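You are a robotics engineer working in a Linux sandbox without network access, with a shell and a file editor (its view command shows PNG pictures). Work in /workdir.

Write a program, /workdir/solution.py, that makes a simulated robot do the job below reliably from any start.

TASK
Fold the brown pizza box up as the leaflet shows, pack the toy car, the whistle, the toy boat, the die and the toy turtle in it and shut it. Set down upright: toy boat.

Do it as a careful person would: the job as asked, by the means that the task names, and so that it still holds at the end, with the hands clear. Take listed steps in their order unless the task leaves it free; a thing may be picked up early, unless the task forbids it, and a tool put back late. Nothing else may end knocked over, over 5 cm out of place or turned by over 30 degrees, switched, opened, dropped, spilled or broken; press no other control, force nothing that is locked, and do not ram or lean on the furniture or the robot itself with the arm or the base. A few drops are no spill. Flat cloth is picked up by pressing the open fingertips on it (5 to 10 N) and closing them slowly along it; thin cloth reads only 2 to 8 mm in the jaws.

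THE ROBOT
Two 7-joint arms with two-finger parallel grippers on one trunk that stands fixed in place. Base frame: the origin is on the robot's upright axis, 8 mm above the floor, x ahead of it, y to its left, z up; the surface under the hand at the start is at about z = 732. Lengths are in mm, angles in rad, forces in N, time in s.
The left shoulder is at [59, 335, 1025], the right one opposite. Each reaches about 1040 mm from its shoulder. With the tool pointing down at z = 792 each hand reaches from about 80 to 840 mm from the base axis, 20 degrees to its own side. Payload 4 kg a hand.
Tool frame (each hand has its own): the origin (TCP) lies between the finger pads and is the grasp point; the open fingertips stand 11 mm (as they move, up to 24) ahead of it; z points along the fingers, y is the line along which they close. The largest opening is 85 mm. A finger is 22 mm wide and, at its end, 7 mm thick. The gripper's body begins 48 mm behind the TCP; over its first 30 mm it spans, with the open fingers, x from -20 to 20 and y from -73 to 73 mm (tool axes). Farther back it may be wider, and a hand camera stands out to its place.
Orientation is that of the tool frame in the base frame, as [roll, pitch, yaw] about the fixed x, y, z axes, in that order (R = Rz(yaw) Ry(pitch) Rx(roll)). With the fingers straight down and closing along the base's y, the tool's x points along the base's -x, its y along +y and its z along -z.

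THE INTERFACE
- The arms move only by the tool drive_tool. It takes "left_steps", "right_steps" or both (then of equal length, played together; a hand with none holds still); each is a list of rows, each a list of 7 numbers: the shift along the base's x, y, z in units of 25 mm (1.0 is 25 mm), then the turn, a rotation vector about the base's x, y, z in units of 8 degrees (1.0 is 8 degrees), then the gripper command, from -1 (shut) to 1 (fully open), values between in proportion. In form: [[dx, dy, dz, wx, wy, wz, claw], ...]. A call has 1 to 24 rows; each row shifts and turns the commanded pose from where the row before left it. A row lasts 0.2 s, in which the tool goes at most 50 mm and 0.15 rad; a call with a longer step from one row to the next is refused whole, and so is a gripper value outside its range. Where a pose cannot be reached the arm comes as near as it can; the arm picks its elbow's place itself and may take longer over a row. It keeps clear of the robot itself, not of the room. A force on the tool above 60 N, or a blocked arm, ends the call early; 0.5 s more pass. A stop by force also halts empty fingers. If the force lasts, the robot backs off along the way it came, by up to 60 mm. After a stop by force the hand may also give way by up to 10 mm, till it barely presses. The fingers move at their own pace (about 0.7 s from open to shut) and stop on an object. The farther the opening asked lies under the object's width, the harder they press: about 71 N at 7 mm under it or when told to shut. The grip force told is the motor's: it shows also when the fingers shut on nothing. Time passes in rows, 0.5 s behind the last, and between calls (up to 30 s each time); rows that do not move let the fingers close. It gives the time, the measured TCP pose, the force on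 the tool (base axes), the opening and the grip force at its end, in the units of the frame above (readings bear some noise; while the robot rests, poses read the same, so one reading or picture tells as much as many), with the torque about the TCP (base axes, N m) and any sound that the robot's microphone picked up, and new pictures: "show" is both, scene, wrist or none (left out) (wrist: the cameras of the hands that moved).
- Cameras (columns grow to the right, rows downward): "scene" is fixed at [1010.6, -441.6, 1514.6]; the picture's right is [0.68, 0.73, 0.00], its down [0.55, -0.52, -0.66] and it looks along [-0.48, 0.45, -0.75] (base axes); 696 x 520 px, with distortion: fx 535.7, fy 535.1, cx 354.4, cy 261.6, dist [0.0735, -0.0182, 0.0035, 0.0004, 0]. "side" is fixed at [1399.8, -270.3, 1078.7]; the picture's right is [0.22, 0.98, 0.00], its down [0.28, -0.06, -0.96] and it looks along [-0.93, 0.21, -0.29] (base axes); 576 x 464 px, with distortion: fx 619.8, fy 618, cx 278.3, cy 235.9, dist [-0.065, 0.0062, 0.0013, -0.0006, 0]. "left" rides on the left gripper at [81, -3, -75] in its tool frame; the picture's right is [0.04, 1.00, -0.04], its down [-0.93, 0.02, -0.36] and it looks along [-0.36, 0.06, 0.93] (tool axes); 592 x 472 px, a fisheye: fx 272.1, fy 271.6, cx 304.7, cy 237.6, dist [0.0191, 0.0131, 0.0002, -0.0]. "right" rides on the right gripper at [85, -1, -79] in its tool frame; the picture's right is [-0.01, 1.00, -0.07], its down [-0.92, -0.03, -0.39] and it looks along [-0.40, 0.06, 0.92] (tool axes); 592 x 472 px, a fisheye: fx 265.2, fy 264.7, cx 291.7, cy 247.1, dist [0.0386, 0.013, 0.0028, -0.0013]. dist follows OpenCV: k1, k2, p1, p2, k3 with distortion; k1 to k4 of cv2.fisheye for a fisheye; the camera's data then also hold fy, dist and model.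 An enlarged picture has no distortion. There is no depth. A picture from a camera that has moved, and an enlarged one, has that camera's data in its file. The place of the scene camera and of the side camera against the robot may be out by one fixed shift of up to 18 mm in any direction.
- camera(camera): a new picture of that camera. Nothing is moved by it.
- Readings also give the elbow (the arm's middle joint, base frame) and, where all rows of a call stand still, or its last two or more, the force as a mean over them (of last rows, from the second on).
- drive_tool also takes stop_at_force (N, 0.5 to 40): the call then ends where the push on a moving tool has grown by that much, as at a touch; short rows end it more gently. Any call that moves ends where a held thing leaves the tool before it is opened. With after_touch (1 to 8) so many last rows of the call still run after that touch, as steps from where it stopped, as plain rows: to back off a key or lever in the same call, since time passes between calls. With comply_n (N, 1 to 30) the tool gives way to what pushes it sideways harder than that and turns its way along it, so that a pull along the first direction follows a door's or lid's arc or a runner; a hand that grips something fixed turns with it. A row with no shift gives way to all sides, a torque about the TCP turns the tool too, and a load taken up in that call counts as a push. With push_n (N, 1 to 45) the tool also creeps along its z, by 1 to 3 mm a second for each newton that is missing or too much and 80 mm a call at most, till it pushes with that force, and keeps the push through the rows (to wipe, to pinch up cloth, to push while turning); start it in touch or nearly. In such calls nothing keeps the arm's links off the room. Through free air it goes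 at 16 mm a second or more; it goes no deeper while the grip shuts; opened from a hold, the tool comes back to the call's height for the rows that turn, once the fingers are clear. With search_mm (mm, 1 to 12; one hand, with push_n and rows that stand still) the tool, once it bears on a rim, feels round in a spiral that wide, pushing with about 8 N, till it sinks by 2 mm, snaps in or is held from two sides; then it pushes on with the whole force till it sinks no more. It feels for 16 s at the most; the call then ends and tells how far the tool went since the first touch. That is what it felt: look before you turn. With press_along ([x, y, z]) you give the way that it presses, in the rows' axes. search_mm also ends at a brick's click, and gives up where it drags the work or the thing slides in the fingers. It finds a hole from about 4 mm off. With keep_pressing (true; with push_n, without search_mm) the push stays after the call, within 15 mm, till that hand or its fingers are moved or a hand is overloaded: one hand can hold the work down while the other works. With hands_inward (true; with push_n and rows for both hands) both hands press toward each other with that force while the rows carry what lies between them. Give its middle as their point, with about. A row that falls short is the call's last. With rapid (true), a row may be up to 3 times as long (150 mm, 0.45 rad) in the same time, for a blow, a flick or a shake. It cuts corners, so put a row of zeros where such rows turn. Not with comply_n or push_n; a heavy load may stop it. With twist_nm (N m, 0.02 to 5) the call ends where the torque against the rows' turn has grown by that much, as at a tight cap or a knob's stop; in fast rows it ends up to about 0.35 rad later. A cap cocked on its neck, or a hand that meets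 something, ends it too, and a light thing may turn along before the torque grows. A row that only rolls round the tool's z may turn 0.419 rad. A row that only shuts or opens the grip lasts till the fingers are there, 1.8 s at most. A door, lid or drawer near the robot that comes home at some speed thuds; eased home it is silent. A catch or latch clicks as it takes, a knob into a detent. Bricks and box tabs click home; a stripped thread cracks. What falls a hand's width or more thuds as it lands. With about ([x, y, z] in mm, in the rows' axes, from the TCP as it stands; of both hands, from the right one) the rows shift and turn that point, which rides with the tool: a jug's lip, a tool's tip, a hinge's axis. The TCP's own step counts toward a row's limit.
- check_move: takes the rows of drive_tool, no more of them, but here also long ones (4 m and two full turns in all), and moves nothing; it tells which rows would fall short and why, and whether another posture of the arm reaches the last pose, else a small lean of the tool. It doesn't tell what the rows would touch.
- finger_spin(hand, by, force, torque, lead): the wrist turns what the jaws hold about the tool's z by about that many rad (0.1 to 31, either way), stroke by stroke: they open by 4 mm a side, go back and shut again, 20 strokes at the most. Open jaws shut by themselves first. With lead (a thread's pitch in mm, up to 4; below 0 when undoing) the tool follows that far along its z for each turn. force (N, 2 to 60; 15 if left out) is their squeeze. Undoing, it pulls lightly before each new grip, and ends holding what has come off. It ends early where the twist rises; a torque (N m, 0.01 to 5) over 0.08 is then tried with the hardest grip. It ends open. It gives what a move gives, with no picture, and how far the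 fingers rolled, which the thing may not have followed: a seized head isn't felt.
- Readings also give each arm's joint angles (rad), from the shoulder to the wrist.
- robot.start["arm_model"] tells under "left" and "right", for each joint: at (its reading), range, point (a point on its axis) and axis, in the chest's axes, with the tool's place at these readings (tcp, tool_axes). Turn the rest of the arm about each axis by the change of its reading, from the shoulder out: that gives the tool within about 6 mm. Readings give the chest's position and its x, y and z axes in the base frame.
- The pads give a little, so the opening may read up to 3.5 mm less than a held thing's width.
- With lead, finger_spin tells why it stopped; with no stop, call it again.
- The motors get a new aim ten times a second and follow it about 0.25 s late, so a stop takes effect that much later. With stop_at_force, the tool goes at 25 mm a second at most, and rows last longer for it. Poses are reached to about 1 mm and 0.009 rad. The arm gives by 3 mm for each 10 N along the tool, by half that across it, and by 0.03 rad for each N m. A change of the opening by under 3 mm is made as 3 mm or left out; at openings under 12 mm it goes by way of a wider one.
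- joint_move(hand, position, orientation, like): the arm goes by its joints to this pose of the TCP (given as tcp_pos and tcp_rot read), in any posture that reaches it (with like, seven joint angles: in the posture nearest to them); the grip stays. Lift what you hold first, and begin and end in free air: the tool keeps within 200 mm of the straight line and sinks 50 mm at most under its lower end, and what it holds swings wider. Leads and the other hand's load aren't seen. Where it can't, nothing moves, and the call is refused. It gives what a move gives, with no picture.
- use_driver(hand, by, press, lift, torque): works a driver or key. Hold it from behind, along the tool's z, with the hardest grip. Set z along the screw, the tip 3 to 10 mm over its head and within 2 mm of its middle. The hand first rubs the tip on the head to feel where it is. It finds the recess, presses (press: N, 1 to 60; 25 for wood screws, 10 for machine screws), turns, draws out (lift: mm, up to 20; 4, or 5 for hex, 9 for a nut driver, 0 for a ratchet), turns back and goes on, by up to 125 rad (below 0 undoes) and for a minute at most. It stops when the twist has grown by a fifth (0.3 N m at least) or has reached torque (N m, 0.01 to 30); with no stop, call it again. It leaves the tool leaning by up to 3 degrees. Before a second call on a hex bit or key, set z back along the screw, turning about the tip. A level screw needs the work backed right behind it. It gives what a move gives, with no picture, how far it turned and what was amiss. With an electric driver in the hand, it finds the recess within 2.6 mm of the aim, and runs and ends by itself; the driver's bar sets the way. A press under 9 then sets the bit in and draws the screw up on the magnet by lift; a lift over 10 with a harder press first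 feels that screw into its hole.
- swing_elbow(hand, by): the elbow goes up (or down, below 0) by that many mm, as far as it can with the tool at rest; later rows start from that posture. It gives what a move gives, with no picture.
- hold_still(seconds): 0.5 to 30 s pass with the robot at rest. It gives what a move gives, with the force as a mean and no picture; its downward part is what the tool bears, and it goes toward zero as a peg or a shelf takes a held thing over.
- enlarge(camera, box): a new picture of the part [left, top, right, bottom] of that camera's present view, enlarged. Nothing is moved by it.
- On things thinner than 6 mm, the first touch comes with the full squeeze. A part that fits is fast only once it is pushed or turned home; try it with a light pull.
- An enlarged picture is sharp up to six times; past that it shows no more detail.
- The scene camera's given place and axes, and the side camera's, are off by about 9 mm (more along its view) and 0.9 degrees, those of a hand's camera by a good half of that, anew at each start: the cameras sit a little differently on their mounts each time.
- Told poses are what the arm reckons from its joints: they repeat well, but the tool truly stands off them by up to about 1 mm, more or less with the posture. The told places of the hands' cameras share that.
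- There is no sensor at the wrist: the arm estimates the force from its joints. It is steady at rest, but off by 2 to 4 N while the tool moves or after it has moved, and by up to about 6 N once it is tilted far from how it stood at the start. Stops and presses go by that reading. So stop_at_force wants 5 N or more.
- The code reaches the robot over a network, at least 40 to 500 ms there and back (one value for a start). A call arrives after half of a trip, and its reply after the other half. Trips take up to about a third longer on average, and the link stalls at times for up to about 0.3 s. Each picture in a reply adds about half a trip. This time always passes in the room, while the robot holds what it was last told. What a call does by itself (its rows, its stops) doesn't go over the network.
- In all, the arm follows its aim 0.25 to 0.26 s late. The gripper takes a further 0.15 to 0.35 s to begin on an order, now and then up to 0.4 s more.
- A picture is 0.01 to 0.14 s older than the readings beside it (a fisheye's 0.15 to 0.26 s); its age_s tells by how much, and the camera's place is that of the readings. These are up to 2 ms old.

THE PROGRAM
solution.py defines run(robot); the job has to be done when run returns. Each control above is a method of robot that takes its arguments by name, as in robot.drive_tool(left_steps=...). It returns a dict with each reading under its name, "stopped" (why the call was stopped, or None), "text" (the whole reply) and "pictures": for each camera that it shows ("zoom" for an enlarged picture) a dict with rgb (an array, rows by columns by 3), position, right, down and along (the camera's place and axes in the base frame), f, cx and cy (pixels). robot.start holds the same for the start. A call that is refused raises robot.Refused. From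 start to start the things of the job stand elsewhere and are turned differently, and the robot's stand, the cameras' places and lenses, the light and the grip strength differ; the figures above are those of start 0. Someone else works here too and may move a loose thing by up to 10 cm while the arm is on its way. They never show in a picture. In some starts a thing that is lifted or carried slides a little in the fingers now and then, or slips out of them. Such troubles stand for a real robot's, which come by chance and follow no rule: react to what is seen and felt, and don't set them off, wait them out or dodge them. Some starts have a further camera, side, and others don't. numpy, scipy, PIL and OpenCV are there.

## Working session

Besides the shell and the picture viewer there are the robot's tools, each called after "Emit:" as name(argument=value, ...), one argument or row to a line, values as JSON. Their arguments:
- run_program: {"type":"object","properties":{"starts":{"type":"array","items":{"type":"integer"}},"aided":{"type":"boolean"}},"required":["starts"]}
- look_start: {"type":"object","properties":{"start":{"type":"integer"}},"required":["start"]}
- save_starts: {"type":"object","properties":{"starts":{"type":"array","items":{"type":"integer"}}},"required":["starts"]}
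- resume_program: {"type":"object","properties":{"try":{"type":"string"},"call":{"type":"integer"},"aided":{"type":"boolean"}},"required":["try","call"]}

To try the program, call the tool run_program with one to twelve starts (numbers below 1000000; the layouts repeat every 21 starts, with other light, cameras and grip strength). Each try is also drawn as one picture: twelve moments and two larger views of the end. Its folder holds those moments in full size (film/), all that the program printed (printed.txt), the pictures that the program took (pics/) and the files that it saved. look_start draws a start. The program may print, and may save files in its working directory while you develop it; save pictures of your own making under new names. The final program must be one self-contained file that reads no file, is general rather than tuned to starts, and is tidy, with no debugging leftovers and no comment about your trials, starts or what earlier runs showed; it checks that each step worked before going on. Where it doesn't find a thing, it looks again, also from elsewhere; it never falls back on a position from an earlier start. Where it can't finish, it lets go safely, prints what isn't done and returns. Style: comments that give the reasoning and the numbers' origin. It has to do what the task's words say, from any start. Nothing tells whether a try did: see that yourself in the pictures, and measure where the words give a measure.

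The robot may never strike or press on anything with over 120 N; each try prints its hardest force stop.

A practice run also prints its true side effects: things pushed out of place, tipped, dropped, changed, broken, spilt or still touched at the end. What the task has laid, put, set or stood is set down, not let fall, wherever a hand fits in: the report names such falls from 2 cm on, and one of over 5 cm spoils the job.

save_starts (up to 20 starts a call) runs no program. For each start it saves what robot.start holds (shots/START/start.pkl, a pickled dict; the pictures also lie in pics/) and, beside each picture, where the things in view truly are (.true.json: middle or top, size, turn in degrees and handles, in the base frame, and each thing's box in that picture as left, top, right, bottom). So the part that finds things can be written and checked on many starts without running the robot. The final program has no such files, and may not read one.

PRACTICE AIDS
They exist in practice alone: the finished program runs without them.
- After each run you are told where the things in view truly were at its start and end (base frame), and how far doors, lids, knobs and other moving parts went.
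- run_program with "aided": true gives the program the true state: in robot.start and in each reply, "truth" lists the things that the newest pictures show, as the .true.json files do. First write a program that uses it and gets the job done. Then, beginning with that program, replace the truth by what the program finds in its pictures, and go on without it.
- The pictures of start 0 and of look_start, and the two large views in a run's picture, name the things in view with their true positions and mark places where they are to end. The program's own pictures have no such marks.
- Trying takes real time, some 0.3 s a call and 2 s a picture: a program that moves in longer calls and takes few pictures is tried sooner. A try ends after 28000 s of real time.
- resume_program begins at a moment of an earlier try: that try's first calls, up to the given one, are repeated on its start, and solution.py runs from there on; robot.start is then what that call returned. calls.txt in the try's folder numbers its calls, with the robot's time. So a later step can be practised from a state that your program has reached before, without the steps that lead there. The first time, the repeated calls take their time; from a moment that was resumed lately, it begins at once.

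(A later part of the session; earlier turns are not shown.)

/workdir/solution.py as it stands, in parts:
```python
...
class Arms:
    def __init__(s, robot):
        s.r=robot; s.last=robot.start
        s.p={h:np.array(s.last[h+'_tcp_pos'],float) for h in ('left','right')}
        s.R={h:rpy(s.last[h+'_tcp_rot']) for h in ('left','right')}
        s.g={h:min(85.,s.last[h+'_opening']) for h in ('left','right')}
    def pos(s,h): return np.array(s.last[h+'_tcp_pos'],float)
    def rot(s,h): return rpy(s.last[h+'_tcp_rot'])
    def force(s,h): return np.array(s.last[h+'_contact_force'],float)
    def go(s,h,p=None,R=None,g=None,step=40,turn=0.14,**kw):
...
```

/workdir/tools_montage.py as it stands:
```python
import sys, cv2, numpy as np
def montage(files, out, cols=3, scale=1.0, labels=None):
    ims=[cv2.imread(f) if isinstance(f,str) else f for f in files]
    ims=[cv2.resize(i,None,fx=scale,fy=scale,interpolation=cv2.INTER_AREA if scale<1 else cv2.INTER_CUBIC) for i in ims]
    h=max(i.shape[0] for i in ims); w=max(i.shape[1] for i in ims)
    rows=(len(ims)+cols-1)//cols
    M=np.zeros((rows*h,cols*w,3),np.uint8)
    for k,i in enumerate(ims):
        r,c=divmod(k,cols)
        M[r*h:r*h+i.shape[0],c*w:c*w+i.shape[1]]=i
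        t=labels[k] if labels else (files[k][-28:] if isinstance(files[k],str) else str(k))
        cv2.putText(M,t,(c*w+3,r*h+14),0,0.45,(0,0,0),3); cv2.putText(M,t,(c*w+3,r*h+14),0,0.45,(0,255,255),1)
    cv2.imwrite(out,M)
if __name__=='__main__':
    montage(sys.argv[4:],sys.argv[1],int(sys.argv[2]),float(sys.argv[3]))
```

View /workdir/v/m1.png

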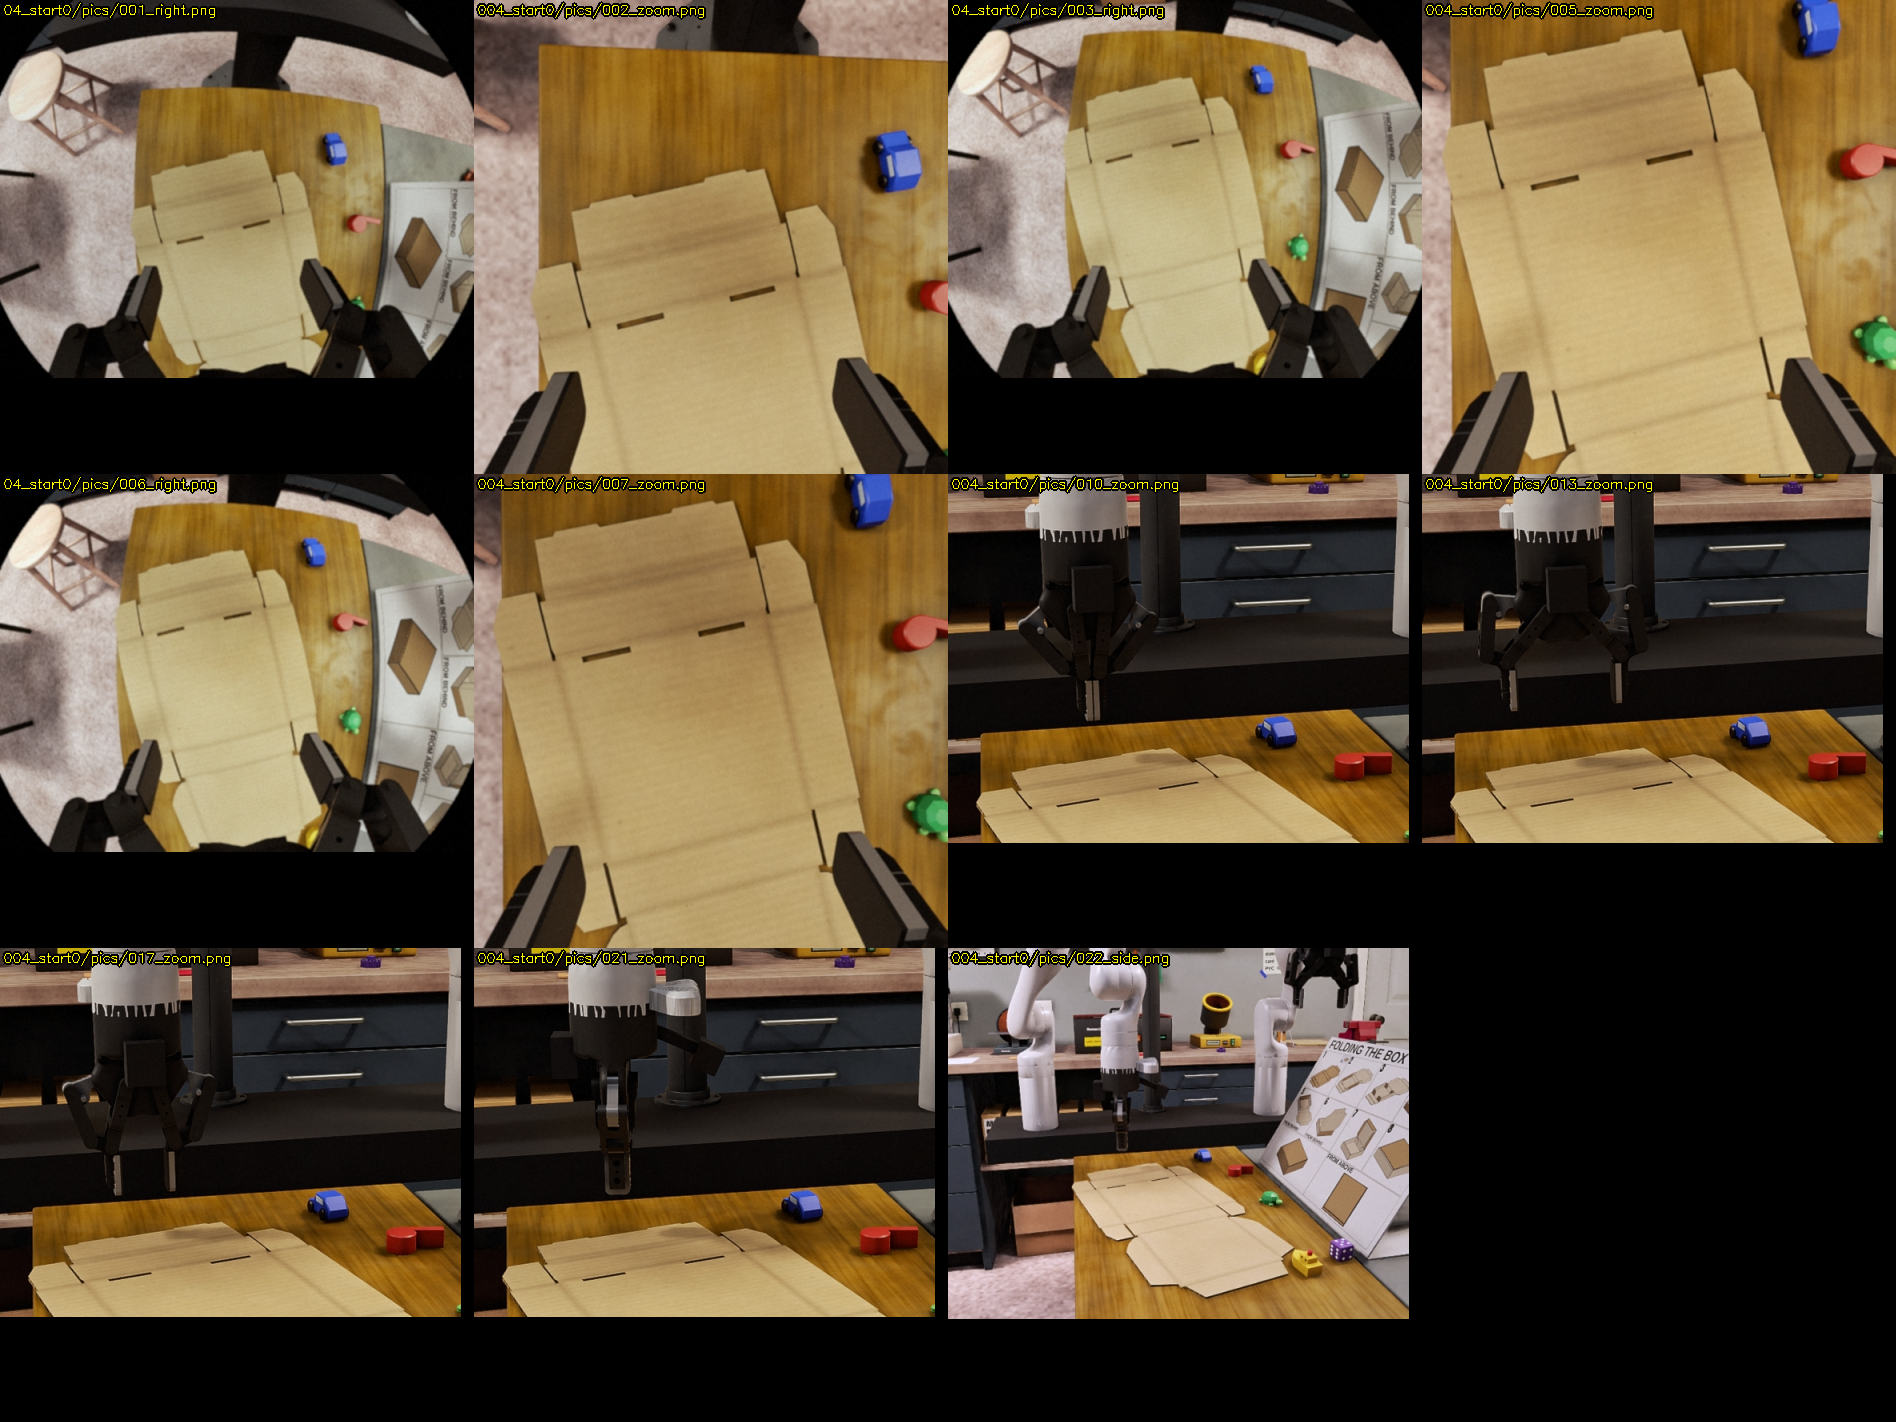

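```bash
cd /workdir
cat > dev/lib1.py <<'E'
import numpy as np, json, pickle, cv2
from scipy.spatial.transform import Rotation as Rot
def rpy(r): return Rot.from_euler('xyz', r).as_matrix()
def unit(v): v=np.asarray(v,float); return v/np.linalg.norm(v)
def rot(axis,deg): return Rot.from_rotvec(unit(axis)*np.radians(deg)).as_matrix()
def V(*a): return np.array(a,float)
X,Y,Z=np.eye(3)
DOWN=np.diag([-1.,1,-1])
HANDS=('left','right')
np.set_printoptions(precision=1,suppress=True,linewidth=200)
def tiplen(w): return 24.1-56.9+np.sqrt(57.15**2-(w/2-5.3)**2)
def split(R):
    z=R[:,2]; ax=np.cross(-Z,z); s=np.linalg.norm(ax)
    t=ax/s*np.arctan2(s,-z[2]) if s>1e-9 else np.zeros(3)
    Q=Rot.from_rotvec(-t).as_matrix()@R@DOWN.T
    psi=np.degrees(np.arctan2(Q[1,0],Q[0,0]))
    return t,(psi-30)%360-330
def join(t,psi): return Rot.from_rotvec(t).as_matrix()@rot(Z,psi)@DOWN
def orient(cam,lean=None,deg=0):
    """camera toward horizontal dir cam; hand's body leaned toward horizontal dir lean"""
    psi=np.degrees(np.arctan2(-cam[1],-cam[0]))
    R=rot(Z,psi)@DOWN
    return rot(np.cross(Z,lean),deg)@R if deg else R
class Arms:
    def __init__(s, robot):
        s.r=robot; s.last=robot.start
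        s.p={h:s.pos(h) for h in HANDS}; s.R={h:s.rot(h) for h in HANDS}
        s.g={h:min(85.,max(0,s.last[h+'_opening'])) for h in HANDS}
    def pos(s,h): return np.array(s.last[h+'_tcp_pos'],float)
    def rot(s,h): return rpy(s.last[h+'_tcp_rot'])
    def tip(s,h): return s.pos(h)+s.rot(h)[:,2]*tiplen(s.last[h+'_opening'])
    def ctip(s,h): return s.p[h]+s.R[h][:,2]*tiplen(s.g[h])
    def force(s,h): return np.array(s.last.get(h+'_mean force',s.last[h+'_contact_force']),float)
    def path(s,h,way,step=40,turn=0.14):
        t0,R0,g0=s.ctip(h),s.R[h],s.g[h]; out=[]
        for t1,R1,g1 in way:
            t1=t0 if t1 is None else np.asarray(t1,float); R1=R0 if R1 is None else R1; g1=g0 if g1 is None else g1
            (a0,y0),(a1,y1)=split(R0),split(R1)
            ang=np.hypot(np.linalg.norm(a1-a0),np.radians(y1-y0))*1.05+0.3*np.linalg.norm(np.cross(a0,a1))
            n=int(max(1,np.ceil(np.linalg.norm(t1-t0)/step-1e-6),np.ceil(ang/turn)))
            for k in range(1,n+1):
                u=k/n; R=join(a0+(a1-a0)*u,y0+(y1-y0)*u); g=g0+(g1-g0)*u
                out.append((t0+(t1-t0)*u-R[:,2]*tiplen(g),R,g))
            t0,R0,g0=t1,R1,g1
        return out
    def play(s,paths,**kw):
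        n=max(len(p) for p in paths.values())
        paths={h:p+[p[-1]]*(n-len(p)) for h,p in paths.items()}
        for i in range(0,n,24):
            args={}
            for h,P in paths.items():
                rows=[]
                for p,R,g in P[i:i+24]:
                    rows.append([float(x) for x in (*((p-s.p[h])/25),*(Rot.from_matrix(R@s.R[h].T).as_rotvec()/np.radians(8)),np.clip(g/42.5-1,-1,1))])
                    s.p[h],s.R[h],s.g[h]=p,R,g
                args[h+'_steps']=rows
            s.last=s.r.drive_tool(**args,**kw)
            extra=[l for l in s.last['text'].split('\n') if not l.startswith(('left_','right_','chest','clock','left joints','right joints','truth'))]
            if extra: print('   !',' | '.join(extra)[:260])
            short='out of reach' in s.last['text']
            if s.last['stopped'] or short or 'push_n' in kw:
                for h in paths:
                    s.p[h]=s.pos(h)
                    if short: s.R[h]=s.rot(h)
                if s.last['stopped'] or short: return False
        return True
    def go(s,h,t=None,R=None,g=None,step=40,turn=0.14,**kw): return s.play({h:s.path(h,[(t,R,g)],step,turn)},**kw)
    def via(s,h,way,step=40,turn=0.14,**kw): return s.play({h:s.path(h,way,step,turn)},**kw)
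    def sync(s,h): s.p[h]=s.pos(h); s.R[h]=s.rot(h)
    def wait(s,t=0.5): s.last=s.r.hold_still(seconds=t)
class Frame:
    def __init__(s,o,yaw): s.o=np.array(o,float); s.yaw=yaw; s.R=rot(Z,yaw); s.X,s.Y=s.R[:,0],s.R[:,1]
    def __call__(s,*p): return s.o+s.R@np.array(p,float).ravel()
    def inv(s,p): return s.R.T@(np.asarray(p)-s.o)
def truth(r): 
    t=r.get('truth') or []
    if isinstance(t,dict): t=t['things']
    return {x['name'].replace('brown pizza box ',''):x for x in t}
def tbox(r):
    b=truth(r)['brown pizza box']; return Frame([*b['centre'][:2],b['foot_top_z'][0]],b['yaw'])
def angles(r):
    T=truth(r); b=T.get('brown pizza box')
    return (f"box{b['centre']} {b['yaw']} t{b['tilt']} " if b else '')+' '.join(f"{''.join(w[0] for w in n.split())}={t['now']:.0f}" for n,t in T.items() if 'now' in t and abs(t['now'])>0.6)
def project(c,P):
    P=np.asarray(P,float).reshape(-1,3)-c['position']
    q=np.stack([P@c['right'],P@c['down'],P@c['along']],1); m=c.get('model')
    if m=='fisheye':
        r=np.hypot(q[:,0],q[:,1])+1e-9; th=np.arctan2(r,q[:,2]); k=c['dist']
        d=th*(1+k[0]*th**2+k[1]*th**4+k[2]*th**6+k[3]*th**8); x,y=q[:,0]/r*d,q[:,1]/r*d
    else:
        x,y=q[:,0]/q[:,2],q[:,1]/q[:,2]
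        if m=='radial':
            k1,k2,p1,p2,k3=c['dist']; r2=x*x+y*y; f=1+k1*r2+k2*r2**2+k3*r2**3
            x,y=x*f+2*p1*x*y+p2*(r2+2*x*x),y*f+p1*(r2+2*y*y)+2*p2*x*y
    return np.stack([c['f']*x+c['cx'],c.get('fy',c['f'])*y+c['cy']],1)
CAMS={}
def snap(robot,P,size=150,cam='scene'):
    if cam not in CAMS: CAMS[cam]=robot.start['pictures'].get(cam) or robot.camera(camera=cam)['pictures'][cam]
    c=CAMS[cam]; u,v=project(c,P)[0]; r=size*c['f']/np.linalg.norm(P-c['position']); H,W=c['rgb'].shape[:2]
    return robot.enlarge(camera=cam,box=[int(max(0,u-r)),int(max(0,v-r*.75)),int(min(W,u+r)),int(min(H,v+r*.75))])
E
cat dev/lib1.py - > solution.py <<'E'
def run(robot):
    A=Arms(robot); B=tbox(robot.start)
    def rep(t,h='right'): print(t,'tip',B.inv(A.tip(h)),'F',B.R.T@A.force(h),'FL',B.R.T@A.force('left'),angles(A.last))
    A.go('right',B(0,170,200),DOWN,show='wrist')
    robot.enlarge(camera='right',box=[160,40,440,260])
    A.go('right',B(0,0,200),DOWN)
    robot.enlarge(camera='right',box=[140,30,460,290])
    RL=orient(-B.X,-B.X,15); RR=orient(B.X,B.X,10)
    A.play({'left':A.path('left',[(A.ctip('left')*[1,0.3,1],RL,0),(B(-20,0,30),None,None)]),'right':A.path('right',[(B(145,0,100),RR,0),(B(145,0,20),None,None)])})
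    rep('above'); rep('above','left')
    A.go('left',B(-20,0,-5),step=3,stop_at_force=6); rep('touch','left')
    A.go('left',A.ctip('left')-Z*7,step=3); rep('press','left')
    A.go('right',B(145,0,-5),step=2,stop_at_force=6); rep('touch')
    z=B.inv(A.tip('right'))[2]+0.8
    A.go('right',B(145,0,z+2));A.go('right',B(142,0,z)); rep('hover')
    A.go('right',B(125,0,z),step=1,stop_at_force=6); rep('edge')
    snap(robot,B(110,0,20),80,'side')
    for k in range(3):
        A.go('right',A.ctip('right')+Z*4,step=1,push_n=8,press_along=list(-B.X)); rep('up')
    print(angles(snap(robot,B(110,0,20),80,'side')))
    print(angles(snap(robot,B(0,0,20),250)))
E
cat > show.sh <<'E'
#!/bin/bash
# show.sh [cols] [scale] [pattern]: print the last run and tile its pictures
d=$(ls -d runs/* | sort -V | tail -1); echo $d; cut -c1-240 $d/printed.txt; tail -1 $d/calls.txt
python3 tools_montage.py v/m1.png ${1:-3} ${2:-0.7} $(ls $d/pics/*${3:-zoom}.png)
E
chmod +x show.sh
```

```text
(no output)
```

Emit:
run_program(
  starts=[4],
  aided=true,
)

```text
start 4: the program ran to its end; ended at 33 s after 19 calls; force stops 1, the hardest at 84 N; side effects: toy box leaflet is still touched; picture: runs/005_start4/film.png
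truly, at the start (base frame, mm): brown pizza box middle [497.0, -71.0, 739.0], turned -97.0 degrees; toy car middle [589.0, 90.0, 748.0], turned 165.0 degrees; brown pizza box inside top [499.0, -72.0, 740.0], turned -97.0 degrees; whistle middle [313.0, 39.0, 746.0], turned -73.0 degrees; toy boat middle [353.0, 104.0, 752.0], turned -30.0 degrees; die middle [763.0, 38.0, 749.0], turned 178.0 degrees; toy turtle middle [698.0, 61.0, 747.0], turned -39.0 degrees; box leaflet middle [565.0, 253.0, 870.0], turned -1.0 degrees; folded orange t-shirt middle [442.0, 486.0, 768.0], turned 90.0 degrees; brown pizza box right front ear middle [382.0, -160.0, 739.0], turned to -0.0 degrees (shut 90.0, open 0.0); brown pizza box right side middle [485.0, -173.0, 739.0], turned to 0.0 degrees (shut 90.0, open 0.0); folded orange t-shirt middle [432.0, 482.0, 747.0], turned 88.0 degrees; brown pizza box front wall middle [396.0, -59.0, 739.0], turned to -0.0 degrees (shut 90.0, open 0.0); orange t-shirt middle [699.0, 497.0, 759.0], its own corners (two of the hem, then the upper outer ends) [[749.0, 520.0, 740.0], [695.0, 491.0, 739.0], [667.0, 560.0, 738.0], [741.0, 382.0, 739.0]], the middle of its top edge [653.0, 463.0, 739.0], 22% lying open; brown pizza box wall top middle [372.0, -57.0, 739.0], turned to 0.0 degrees (shut 90.0, open 0.0); brown pizza box inner wall middle [349.0, -54.0, 739.0], turned to 0.0 degrees (shut 90.0, open 0.0)
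truly, at the end (base frame, mm): brown pizza box middle [482.0, -120.0, 739.0], turned -101.0 degrees; toy car middle [583.0, 25.0, 748.0], turned 167.0 degrees; brown pizza box inside top [484.0, -120.0, 740.0], turned -101.0 degrees; whistle middle [313.0, 39.0, 746.0], turned -73.0 degrees; toy boat middle [353.0, 104.0, 752.0], turned -30.0 degrees; die middle [763.0, 6.0, 749.0], turned -119.0 degrees; toy turtle middle [650.0, -32.0, 747.0], turned -2.0 degrees; brown pizza box right side middle [463.0, -220.0, 739.0], turned to 0.0 degrees (shut 90.0, open 0.0); brown pizza box right back ear middle [562.0, -239.0, 739.0], turned to -0.0 degrees (shut 90.0, open 0.0); brown pizza box back wall middle [583.0, -139.0, 739.0], turned to 0.2 degrees (shut 90.0, open 0.0); box leaflet middle [531.0, 35.0, 893.0], turned -83.0 degrees; brown pizza box right front ear middle [361.0, -200.0, 739.0], turned to 0.0 degrees (shut 90.0, open 0.0); brown pizza box front wall middle [382.0, -100.0, 739.0], turned to -0.0 degrees (shut 90.0, open 0.0); brown pizza box wall top middle [359.0, -95.0, 739.0], turned to -0.0 degrees (shut 90.0, open 0.0); brown pizza box left side middle [502.0, -19.0, 739.0], turned to -0.5 degrees (shut 90.0, open 0.0); brown pizza box inner wall middle [336.0, -91.0, 739.0], turned to -0.0 degrees (shut 90.0, open 0.0)
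truly, parts that move: brown pizza box right front ear turns from 90 (shut) to 0 (open) degrees: -0 at the start, -0 to -0 on the way, 0 at the end; brown pizza box right side turns from 90 (shut) to 0 (open) degrees: 0 at the start, 0 to 0 on the way, 0 at the end; brown pizza box front wall turns from 90 (shut) to 0 (open) degrees: -0 at the start, -0 to -0 on the way, -0 at the end; brown pizza box wall top turns from 90 (shut) to 0 (open) degrees: 0 at the start, 0 to 0 on the way, -0 at the end; brown pizza box inner wall turns from 90 (shut) to 0 (open) degrees: 0 at the start, 0 to 0 on the way, -0 at the end; brown pizza box lid turns from 90 (shut) to 0 (open) degrees: 0 at the start, 0 to 0 on the way, 0 at the end; brown pizza box back wall turns from 90 (shut) to 0 (open) degrees: -0 at the start, -0 to 0.2 on the way, 0.2 at the end; brown pizza box right lid wing turns from 90 (shut) to 0 (open) degrees: 0 at the start, 0 to 0 on the way, 0 at the end
   ! stops so far: 1, the hardest at 84 N | stopped in row 18 (left hand): the force on the tool passed its limit at 84 N (the readings are from after the stop); the commanded pose is now the measured one
above tip [ 63.5  -3.  155.1] F [ 0.8  0.8 -0.3] FL [ 1.4 -4.5  3.1] box[482.0, -120.0, 739.0] -101.0 t0 
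above tip [-118.    29.6  230.9] F [ 1.4 -4.5  3.1] FL [ 1.4 -4.5  3.1] box[482.0, -120.0, 739.0] -101.0 t0 
   ! stops so far: 1, the hardest at 84 N | stopped in row 3 (left hand): the force on the tool changed by as much as was asked; the commanded pose now lies on the row's line, as far along as the tool got
touch tip [-115.4   24.2  233.5] F [ 0.7 -4.3  3.2] FL [ 0.7 -4.3  3.2] box[482.0, -120.0, 739.0] -101.0 t0 
   ! stops so far: 1, the hardest at 84 N
press tip [-115.6   25.2  233.2] F [ 0.4 -3.1 12.2] FL [ 0.4 -3.1 12.2] box[482.0, -120.0, 739.0] -101.0 t0 
   ! stops so far: 1, the hardest at 84 N
   ! stops so far: 1, the hardest at 84 N
   ! stops so far: 1, the hardest at 84 N | stopped in row 7 (right hand): the force on the tool changed by as much as was asked; the commanded pose now lies on the row's line, as far along as the tool got
touch tip [110.8  -2.8  59.6] F [ 0.6 -0.9  0.7] FL [ 0.5 -4.1  5. ] box[482.0, -120.0, 739.0] -101.0 t0 
   ! stops so far: 1, the hardest at 84 N
   ! stops so far: 1, the hardest at 84 N
hover tip [143.    0.4  60.3] F [ 0.6  1.5 -0.6] FL [ 0.6 -4.9  5.6] box[482.0, -120.0, 739.0] -101.0 t0 
   ! stops so far: 1, the hardest at 84 N
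edge tip [125.7   0.3  60.1] F [2.2 0.5 1.4] FL [ 0.4 -4.2  6.2] box[482.0, -120.0, 739.0] -101.0 t0 
   ! stops so far: 1, the hardest at 84 N
up tip [119.7  -0.3  64.1] F [ 2.4  0.2 -0.2] FL [ 0.4 -4.   5.8] box[482.0, -120.0, 739.0] -101.0 t0 
   ! stops so far: 1, the hardest at 84 N
up tip [113.3   0.3  68. ] F [ 2.8 -1.2 -0.8] FL [ 0.2 -3.7  5.6] box[482.0, -120.0, 739.0] -101.0 t0 
   ! stops so far: 1, the hardest at 84 N
up tip [107.3   0.2  71.8] F [ 2.4 -0.9 -0.8] FL [-0.2 -4.2  6.4] box[482.0, -120.0, 739.0] -101.0 t0 
box[482.0, -120.0, 739.0] -101.0 t0 
box[482.0, -120.0, 739.0] -101.0 t0
```

```bash
cd /workdir; ./show.sh
```

```text
runs/005_start4
   ! stops so far: 1, the hardest at 84 N | stopped in row 18 (left hand): the force on the tool passed its limit at 84 N (the readings are from after the stop); the commanded pose is now the measured one
above tip [ 63.5  -3.  155.1] F [ 0.8  0.8 -0.3] FL [ 1.4 -4.5  3.1] box[482.0, -120.0, 739.0] -101.0 t0 
above tip [-118.    29.6  230.9] F [ 1.4 -4.5  3.1] FL [ 1.4 -4.5  3.1] box[482.0, -120.0, 739.0] -101.0 t0 
   ! stops so far: 1, the hardest at 84 N | stopped in row 3 (left hand): the force on the tool changed by as much as was asked; the commanded pose now lies on the row's line, as far along as the tool got
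touch tip [-115.4   24.2  233.5] F [ 0.7 -4.3  3.2] FL [ 0.7 -4.3  3.2] box[482.0, -120.0, 739.0] -101.0 t0 
   ! stops so far: 1, the hardest at 84 N
press tip [-115.6   25.2  233.2] F [ 0.4 -3.1 12.2] FL [ 0.4 -3.1 12.2] box[482.0, -120.0, 739.0] -101.0 t0 
   ! stops so far: 1, the hardest at 84 N
   ! stops so far: 1, the hardest at 84 N
   ! stops so far: 1, the hardest at 84 N | stopped in row 7 (right hand): the force on the tool changed by as much as was asked; the commanded pose now lies on the row's line, as far along as the tool got
touch tip [110.8  -2.8  59.6] F [ 0.6 -0.9  0.7] FL [ 0.5 -4.1  5. ] box[482.0, -120.0, 739.0] -101.0 t0 
   ! stops so far: 1, the hardest at 84 N
   ! stops so far: 1, the hardest at 84 N
hover tip [143.    0.4  60.3] F [ 0.6  1.5 -0.6] FL [ 0.6 -4.9  5.6] box[482.0, -120.0, 739.0] -101.0 t0 
   ! stops so far: 1, the hardest at 84 N
edge tip [125.7   0.3  60.1] F [2.2 0.5 1.4] FL [ 0.4 -4.2  6.2] box[482.0, -120.0, 739.0] -101.0 t0 
   ! stops so far: 1, the hardest at 84 N
up tip [119.7  -0.3  64.1] F [ 2.4  0.2 -0.2] FL [ 0.4 -4.   5.8] box[482.0, -120.0, 739.0] -101.0 t0 
   ! stops so far: 1, the hardest at 84 N
up tip [113.3   0.3  68. ] F [ 2.8 -1.2 -0.8] FL [ 0.2 -3.7  5.6] box[482.0, -120.0, 739.0] -101.0 t0 
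   ! stops so far: 1, the hardest at 84 N
up tip [107.3   0.2  71.8] F [ 2.4 -0.9 -0.8] FL [-0.2 -4.2  6.4] box[482.0, -120.0, 739.0] -101.0 t0 
box[482.0, -120.0, 739.0] -101.0 t0 
box[482.0, -120.0, 739.0] -101.0 t0 
19 33.2 s enlarge
```

View /workdir/v/m1.png

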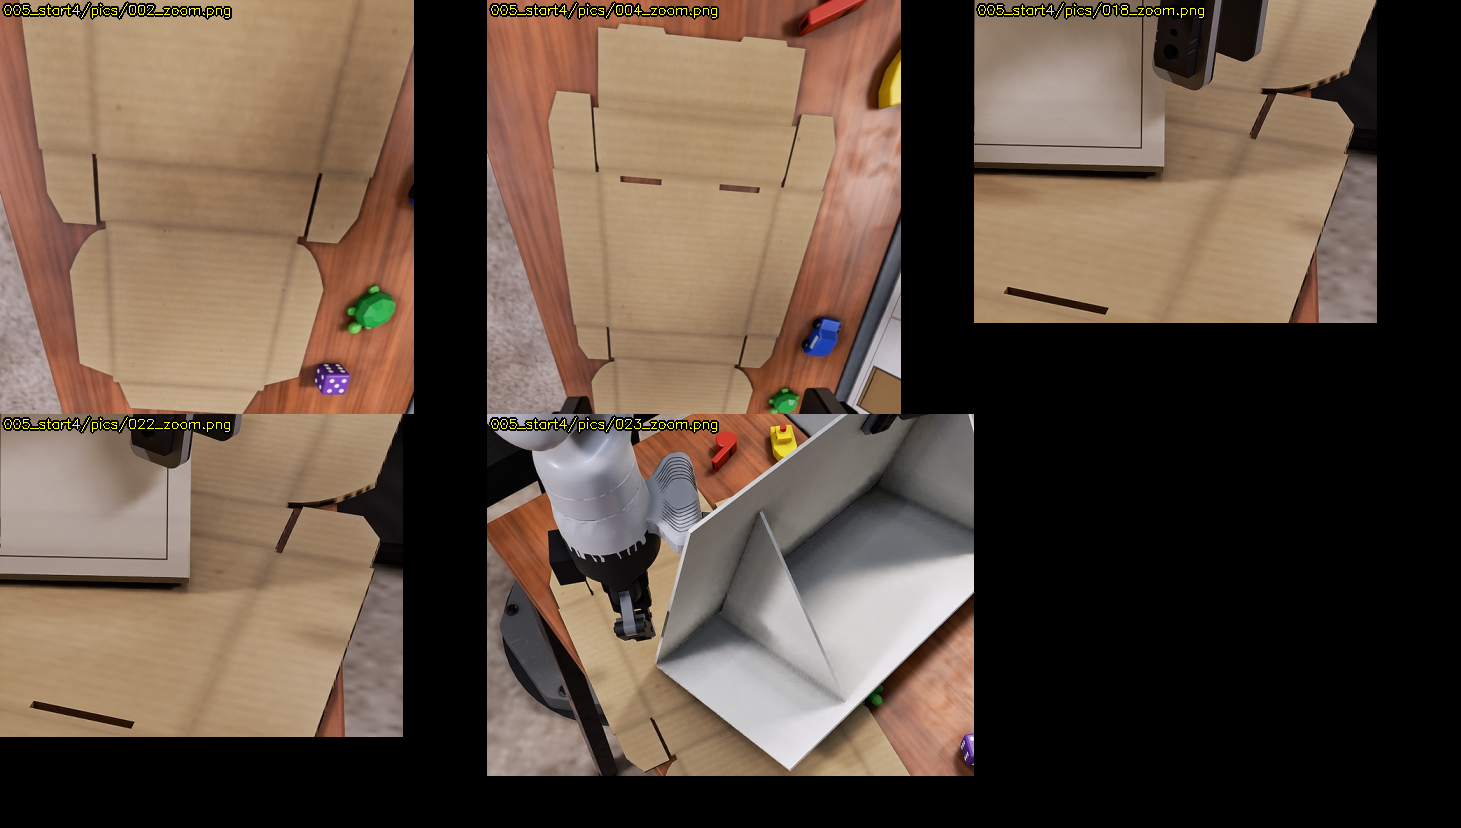

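```bash
cd /workdir
cat >> dev/lib1.py <<'E'
import builtins
def print(*a):
    with open('log.txt','a') as f: builtins.print(*a,file=f)
E
sed -i "s/'right joints','truth'/'right joints','truth','stops so far'/" dev/lib1.py
sed -i 's#cut -c1-240 $d/printed.txt#cut -c1-220 $(find $d -name log.txt)#' show.sh
cat > dev/ortho.py <<'E'
import sys; sys.path.insert(0,'/workdir/dev')
from lib1 import *
from builtins import print
def load(f):
    c={k:(np.array(v) if isinstance(v,list) else v) for k,v in json.load(open(f.replace('.png','.json'))).items()}; c['rgb']=cv2.imread(f)[:,:,::-1].copy(); return c
def ortho(c,B,x0,x1,y0,y1,s,z=3):
    xs=np.arange(x0,x1,1/s); ys=np.arange(y1,y0,-1/s); G=np.stack([*np.meshgrid(xs,ys),np.full((len(ys),len(xs)),z)],-1)
    uv=project(c,G.reshape(-1,3)@B.R.T+B.o).reshape(len(ys),len(xs),2).astype(np.float32)
    return cv2.remap(c['rgb'][:,:,::-1].copy(),uv[...,0],uv[...,1],cv2.INTER_CUBIC)
if __name__=='__main__':
    B=Frame([497,-71,737],-97)
    ims=[]
    for f,y0,y1 in (('004',-180,80),('002',60,320)):
        im=ortho(load(f'runs/005_start4/pics/{f}_zoom.png'),B,-135,135,y0,y1,3.5)
        for x in range(-130,131,10):
            for y in range(y0,y1,10): cv2.circle(im,(int((x+135)*3.5),int((y1-y)*3.5)),2 if x%50==0 and y%50==0 else 1,(255,0,0),-1)
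        for y in range(y0,y1,20): cv2.putText(im,str(y),(480,int((y1-y)*3.5)),0,0.4,(0,0,0))
        ims.append(im)
    cv2.imwrite('v/m2.png',np.hstack(ims))
E
python3 dev/ortho.py
cat dev/lib1.py - > solution.py <<'E'
def run(robot):
    A=Arms(robot); B=tbox(robot.start)
    def rep(t,h='right'): print(t,'tip',B.inv(A.tip(h)),'F',B.R.T@A.force(h),'FL',B.R.T@A.force('left'),angles(A.last))
    t=A.ctip('left'); t[2]=B.o[2]+340; A.go('left',t)
    RL=orient(-B.X,-B.X,15); RR=orient(B.X,B.X,10)
    A.play({'left':A.path('left',[(B(-100,0,340),RL,0),(B(-20,0,200),None,None),(B(-20,0,30),None,None)]),'right':A.path('right',[(B(175,0,100),RR,0),(B(145,0,20),None,None)])})
    rep('above'); rep('above','left')
    A.go('left',B(-20,0,-5),step=3,stop_at_force=6); rep('touch','left')
    A.go('left',A.ctip('left')-Z*7,step=3); rep('press','left')
    A.go('right',B(145,0,-5),step=2,stop_at_force=6); rep('touch')
    z=B.inv(A.tip('right'))[2]+0.8
    A.go('right',B(145,0,z+2));A.go('right',B(142,0,z)); rep('hover')
    A.go('right',B(125,0,z),step=1,stop_at_force=6); rep('edge')
    snap(robot,B(110,0,20),80,'side')
    for k in range(3):
        A.go('right',A.ctip('right')+Z*4,step=1,push_n=8,press_along=list(-B.X)); rep('up')
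    print(angles(snap(robot,B(110,0,20),80,'side')))
    print(angles(snap(robot,B(0,0,20),250)))
E
```

```text
(no output)
```

View /workdir/v/m2.png

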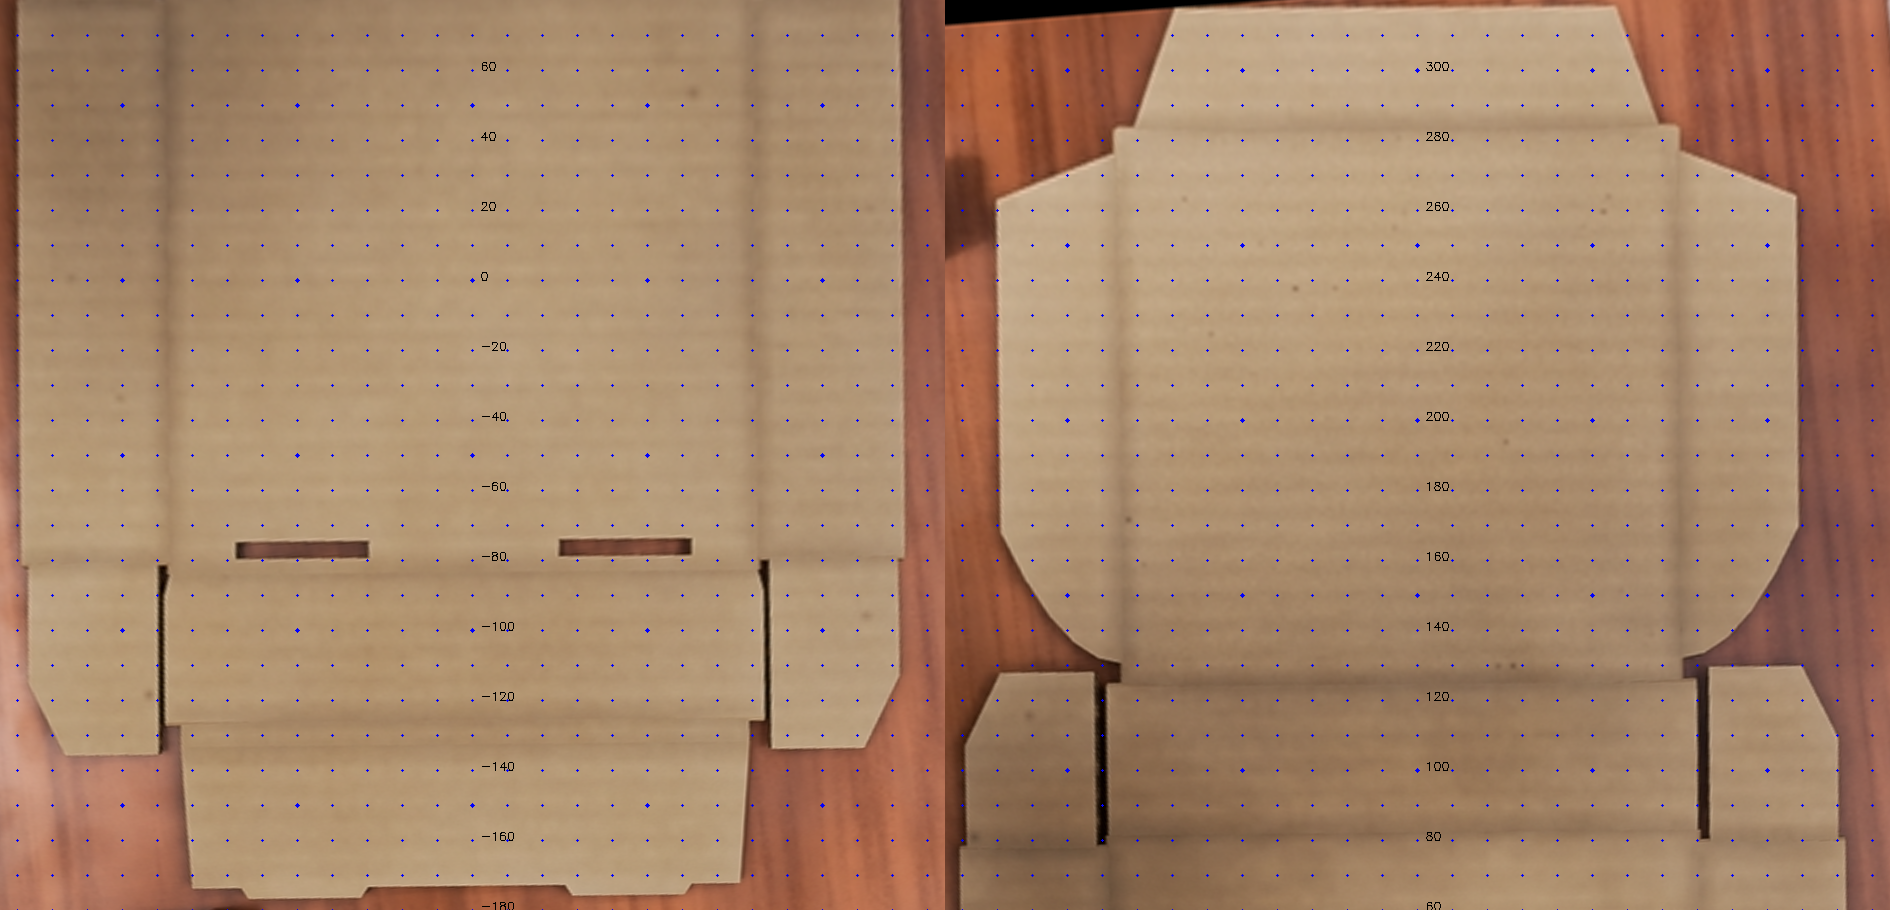

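Emit:
run_program(
  starts=[4],
  aided=true,
)

```text
start 4: the program ran to its end; ended at 28 s after 15 calls; force stops 0; side effects: toy box is still touched; picture: runs/006_start4/film.png
truly, at the start (base frame, mm): brown pizza box middle [497.0, -71.0, 739.0], turned -97.0 degrees; toy car middle [589.0, 90.0, 748.0], turned 165.0 degrees; brown pizza box inside top [499.0, -72.0, 740.0], turned -97.0 degrees; whistle middle [313.0, 39.0, 746.0], turned -73.0 degrees; toy boat middle [353.0, 104.0, 752.0], turned -30.0 degrees; die middle [763.0, 38.0, 749.0], turned 178.0 degrees; toy turtle middle [698.0, 61.0, 747.0], turned -39.0 degrees; box leaflet middle [565.0, 253.0, 870.0], turned -1.0 degrees; folded orange t-shirt middle [442.0, 486.0, 768.0], turned 90.0 degrees; brown pizza box right front ear middle [382.0, -160.0, 739.0], turned to -0.0 degrees (shut 90.0, open 0.0); brown pizza box right side middle [485.0, -173.0, 739.0], turned to 0.0 degrees (shut 90.0, open 0.0); folded orange t-shirt middle [432.0, 482.0, 747.0], turned 88.0 degrees; brown pizza box front wall middle [396.0, -59.0, 739.0], turned to -0.0 degrees (shut 90.0, open 0.0); orange t-shirt middle [699.0, 497.0, 759.0], its own corners (two of the hem, then the upper outer ends) [[749.0, 520.0, 740.0], [695.0, 491.0, 739.0], [667.0, 560.0, 738.0], [741.0, 382.0, 739.0]], the middle of its top edge [653.0, 463.0, 739.0], 22% lying open; brown pizza box wall top middle [372.0, -57.0, 739.0], turned to 0.0 degrees (shut 90.0, open 0.0); brown pizza box inner wall middle [349.0, -54.0, 739.0], turned to 0.0 degrees (shut 90.0, open 0.0)
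truly, at the end (base frame, mm): brown pizza box middle [497.0, -71.0, 739.0], turned -97.0 degrees; toy car middle [589.0, 90.0, 748.0], turned 165.0 degrees; brown pizza box inside top [499.0, -72.0, 740.0], turned -97.0 degrees; whistle middle [313.0, 39.0, 746.0], turned -73.0 degrees; toy boat middle [353.0, 104.0, 752.0], turned -30.0 degrees; die middle [763.0, 38.0, 749.0], turned 178.0 degrees; toy turtle middle [698.0, 61.0, 747.0], turned -39.0 degrees; brown pizza box right side middle [485.0, -173.0, 739.0], turned to -0.0 degrees (shut 90.0, open 0.0); brown pizza box left side middle [509.0, 30.0, 739.0], turned to 0.0 degrees (shut 90.0, open 0.0); brown pizza box right back ear middle [586.0, -185.0, 739.0], turned to 0.0 degrees (shut 90.0, open 0.0); brown pizza box back wall middle [599.0, -83.0, 739.0], turned to -0.0 degrees (shut 90.0, open 0.0); brown pizza box front wall middle [396.0, -59.0, 739.0], turned to -0.0 degrees (shut 90.0, open 0.0); brown pizza box right front ear middle [382.0, -160.0, 739.0], turned to 0.0 degrees (shut 90.0, open 0.0); brown pizza box left back ear middle [610.0, 18.0, 739.0], turned to 0.0 degrees (shut 90.0, open 0.0); brown pizza box left front ear middle [406.0, 42.0, 739.0], turned to -0.0 degrees (shut 90.0, open 0.0); brown pizza box wall top middle [372.0, -57.0, 739.0], turned to 0.0 degrees (shut 90.0, open 0.0)
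truly, parts that move: brown pizza box right front ear turns from 90 (shut) to 0 (open) degrees: -0 at the start, -0 to -0 on the way, 0 at the end; brown pizza box right side turns from 90 (shut) to 0 (open) degrees: 0 at the start, 0 to 0 on the way, -0 at the end; brown pizza box front wall turns from 90 (shut) to 0 (open) degrees: -0 at the start, -0 to -0 on the way, -0 at the end; brown pizza box wall top turns from 90 (shut) to 0 (open) degrees: 0 at the start, 0 to 0 on the way, 0 at the end; brown pizza box inner wall turns from 90 (shut) to 0 (open) degrees: 0 at the start, 0 to 0 on the way, 0 at the end; brown pizza box right back ear turns from 90 (shut) to 0 (open) degrees: 0 at the start, 0 to 0 on the way, 0 at the end; brown pizza box back wall turns from 90 (shut) to 0 (open) degrees: -0 at the start, -0 to -0 on the way, -0 at the end; brown pizza box left front ear turns from 90 (shut) to 0 (open) degrees: -0 at the start, -0 to -0 on the way, -0 at the end
```

```bash
cd /workdir; ./show.sh
```

```text
runs/006_start4
above tip [145.5  -0.9  19.7] F [0.3 1.1 1.1] FL [-1.6 -1.4 -2. ] box[497.0, -71.0, 739.0] -97.0 t0 
above tip [-20.2   1.   30.2] F [-1.6 -1.4 -2. ] FL [-1.6 -1.4 -2. ] box[497.0, -71.0, 739.0] -97.0 t0 
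   ! stopped in row 11 (left hand): the force on the tool changed by as much as was asked; the commanded pose now lies on the row's line, as far along as the tool got
touch tip [-19.7   0.7   5.5] F [-0.5 -0.2  1.2] FL [-0.5 -0.2  1.2] box[497.0, -71.0, 739.0] -97.0 t0 
press tip [-19.6   0.7   5.1] F [-2.7 -3.7 12.1] FL [-2.7 -3.7 12.1] box[497.0, -71.0, 739.0] -97.0 t0 
   ! stopped in row 13 (right hand): the force on the tool changed by as much as was asked; the commanded pose now lies on the row's line, as far along as the tool got
touch tip [144.9  -1.    1.8] F [-0.7  1.   1. ] FL [-1.  -0.4  1.5] box[497.0, -71.0, 739.0] -97.0 t0 
hover tip [142.6  -0.4   2.2] F [0.2 0.9 0.5] FL [-1.1 -0.5  1.3] box[497.0, -71.0, 739.0] -97.0 t0 
edge tip [125.8  -0.    2.4] F [ 0.7 -0.2  0.7] FL [-1.  -0.4  1.3] box[497.0, -71.0, 739.0] -97.0 t0 
up tip [113.2  -0.2   6.6] F [ 1.  -0.3 -0.8] FL [-1.  -0.4  1.3] box[497.0, -71.0, 739.0] -97.0 t0 
up tip [104.6  -0.3  10.1] F [ 1.4  0.7 -1.5] FL [-1.  -0.4  1.3] box[497.0, -71.0, 739.0] -97.0 t0 
up tip [97.2  0.2 14.3] F [ 1.5  1.1 -1.5] FL [-0.9 -0.3  1.2] box[497.0, -71.0, 739.0] -97.0 t0 
box[497.0, -71.0, 739.0] -97.0 t0 
box[497.0, -71.0, 739.0] -97.0 t0 
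15 27.6 s enlarge
```

View /workdir/v/m1.png

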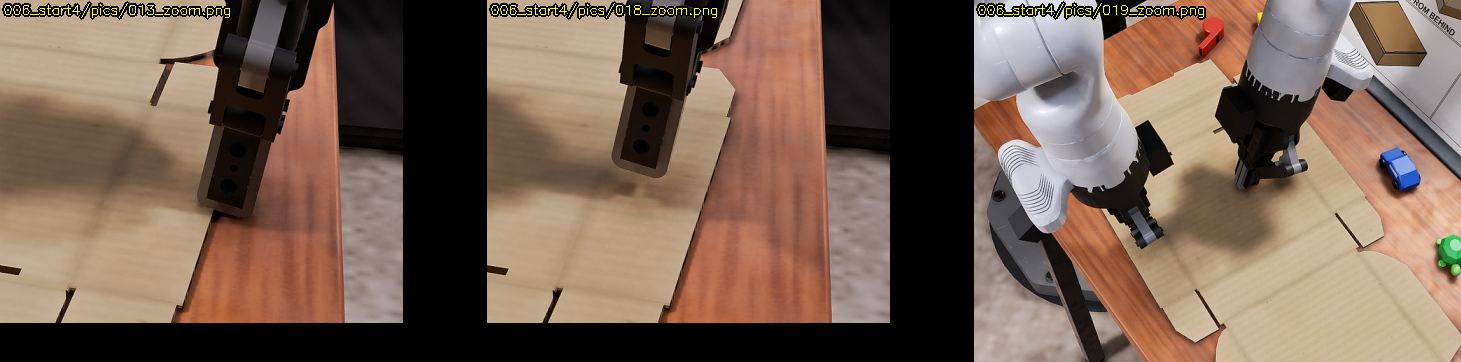

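```bash
cd /workdir && cat dev/lib1.py - > solution.py <<'E'
def run(robot):
    A=Arms(robot); B=tbox(robot.start); B.o[2]+=0.3
    def rep(t,h='right'): print(t,'tip',B.inv(A.tip(h)),'F',B.R.T@A.force(h),'FL',B.R.T@A.force('left'),angles(A.last))
    t=A.ctip('left'); t[2]=B.o[2]+340; A.go('left',t)
    RL=orient(-B.X,-B.X,20); RR=orient(B.X)
    A.play({'left':A.path('left',[(B(-100,0,340),RL,0),(B(-20,0,200),None,None),(B(-20,0,12),None,None)]),'right':A.path('right',[(B(175,0,100),RR,0),(B(142,0,8),None,None)])})
    A.go('right',B(142,0,-5),step=2,stop_at_force=6); rep('touch')
    z=B.inv(A.tip('right'))[2]+0.8
    A.go('right',B(142,0,z+2));A.go('right',B(139,0,z)); rep('hover')
    A.play({'left':A.path('left',[(None,None,None)]*8)},push_n=20,keep_pressing=True); rep('press','left')
    A.play({'right':A.path('right',[(None,None,None)]*6)},push_n=8,press_along=list(-B.X)); rep('edge')
    snap(robot,B(110,0,20),80,'side')
    for k in range(3):
        A.go('right',A.ctip('right')+Z*4,step=1,push_n=8,press_along=list(-B.X)); rep('up')
    print(angles(snap(robot,B(110,0,20),80,'side')))
    for x in (120,110,100,94):
        A.go('right',B(x,0,20),step=3); rep('in')
    print(angles(snap(robot,B(0,0,20),250)))
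    A.go('right',B(130,0,20),step=5); rep('back')
    A.wait(3); rep('wait')
    A.go('right',B(95,0,30),step=5); rep('in')
    for x in (85,75,68):
        A.go('right',B(x,0,30),step=3); rep('in'); A.wait(); rep('  hold')
        A.go('right',B(125,0,30),step=5); rep('  back'); A.wait(3); rep('  wait')
    A.wait(30); rep('  wait30')
    print(angles(snap(robot,B(0,0,20),250)))
E
```

```text
(no output)
```

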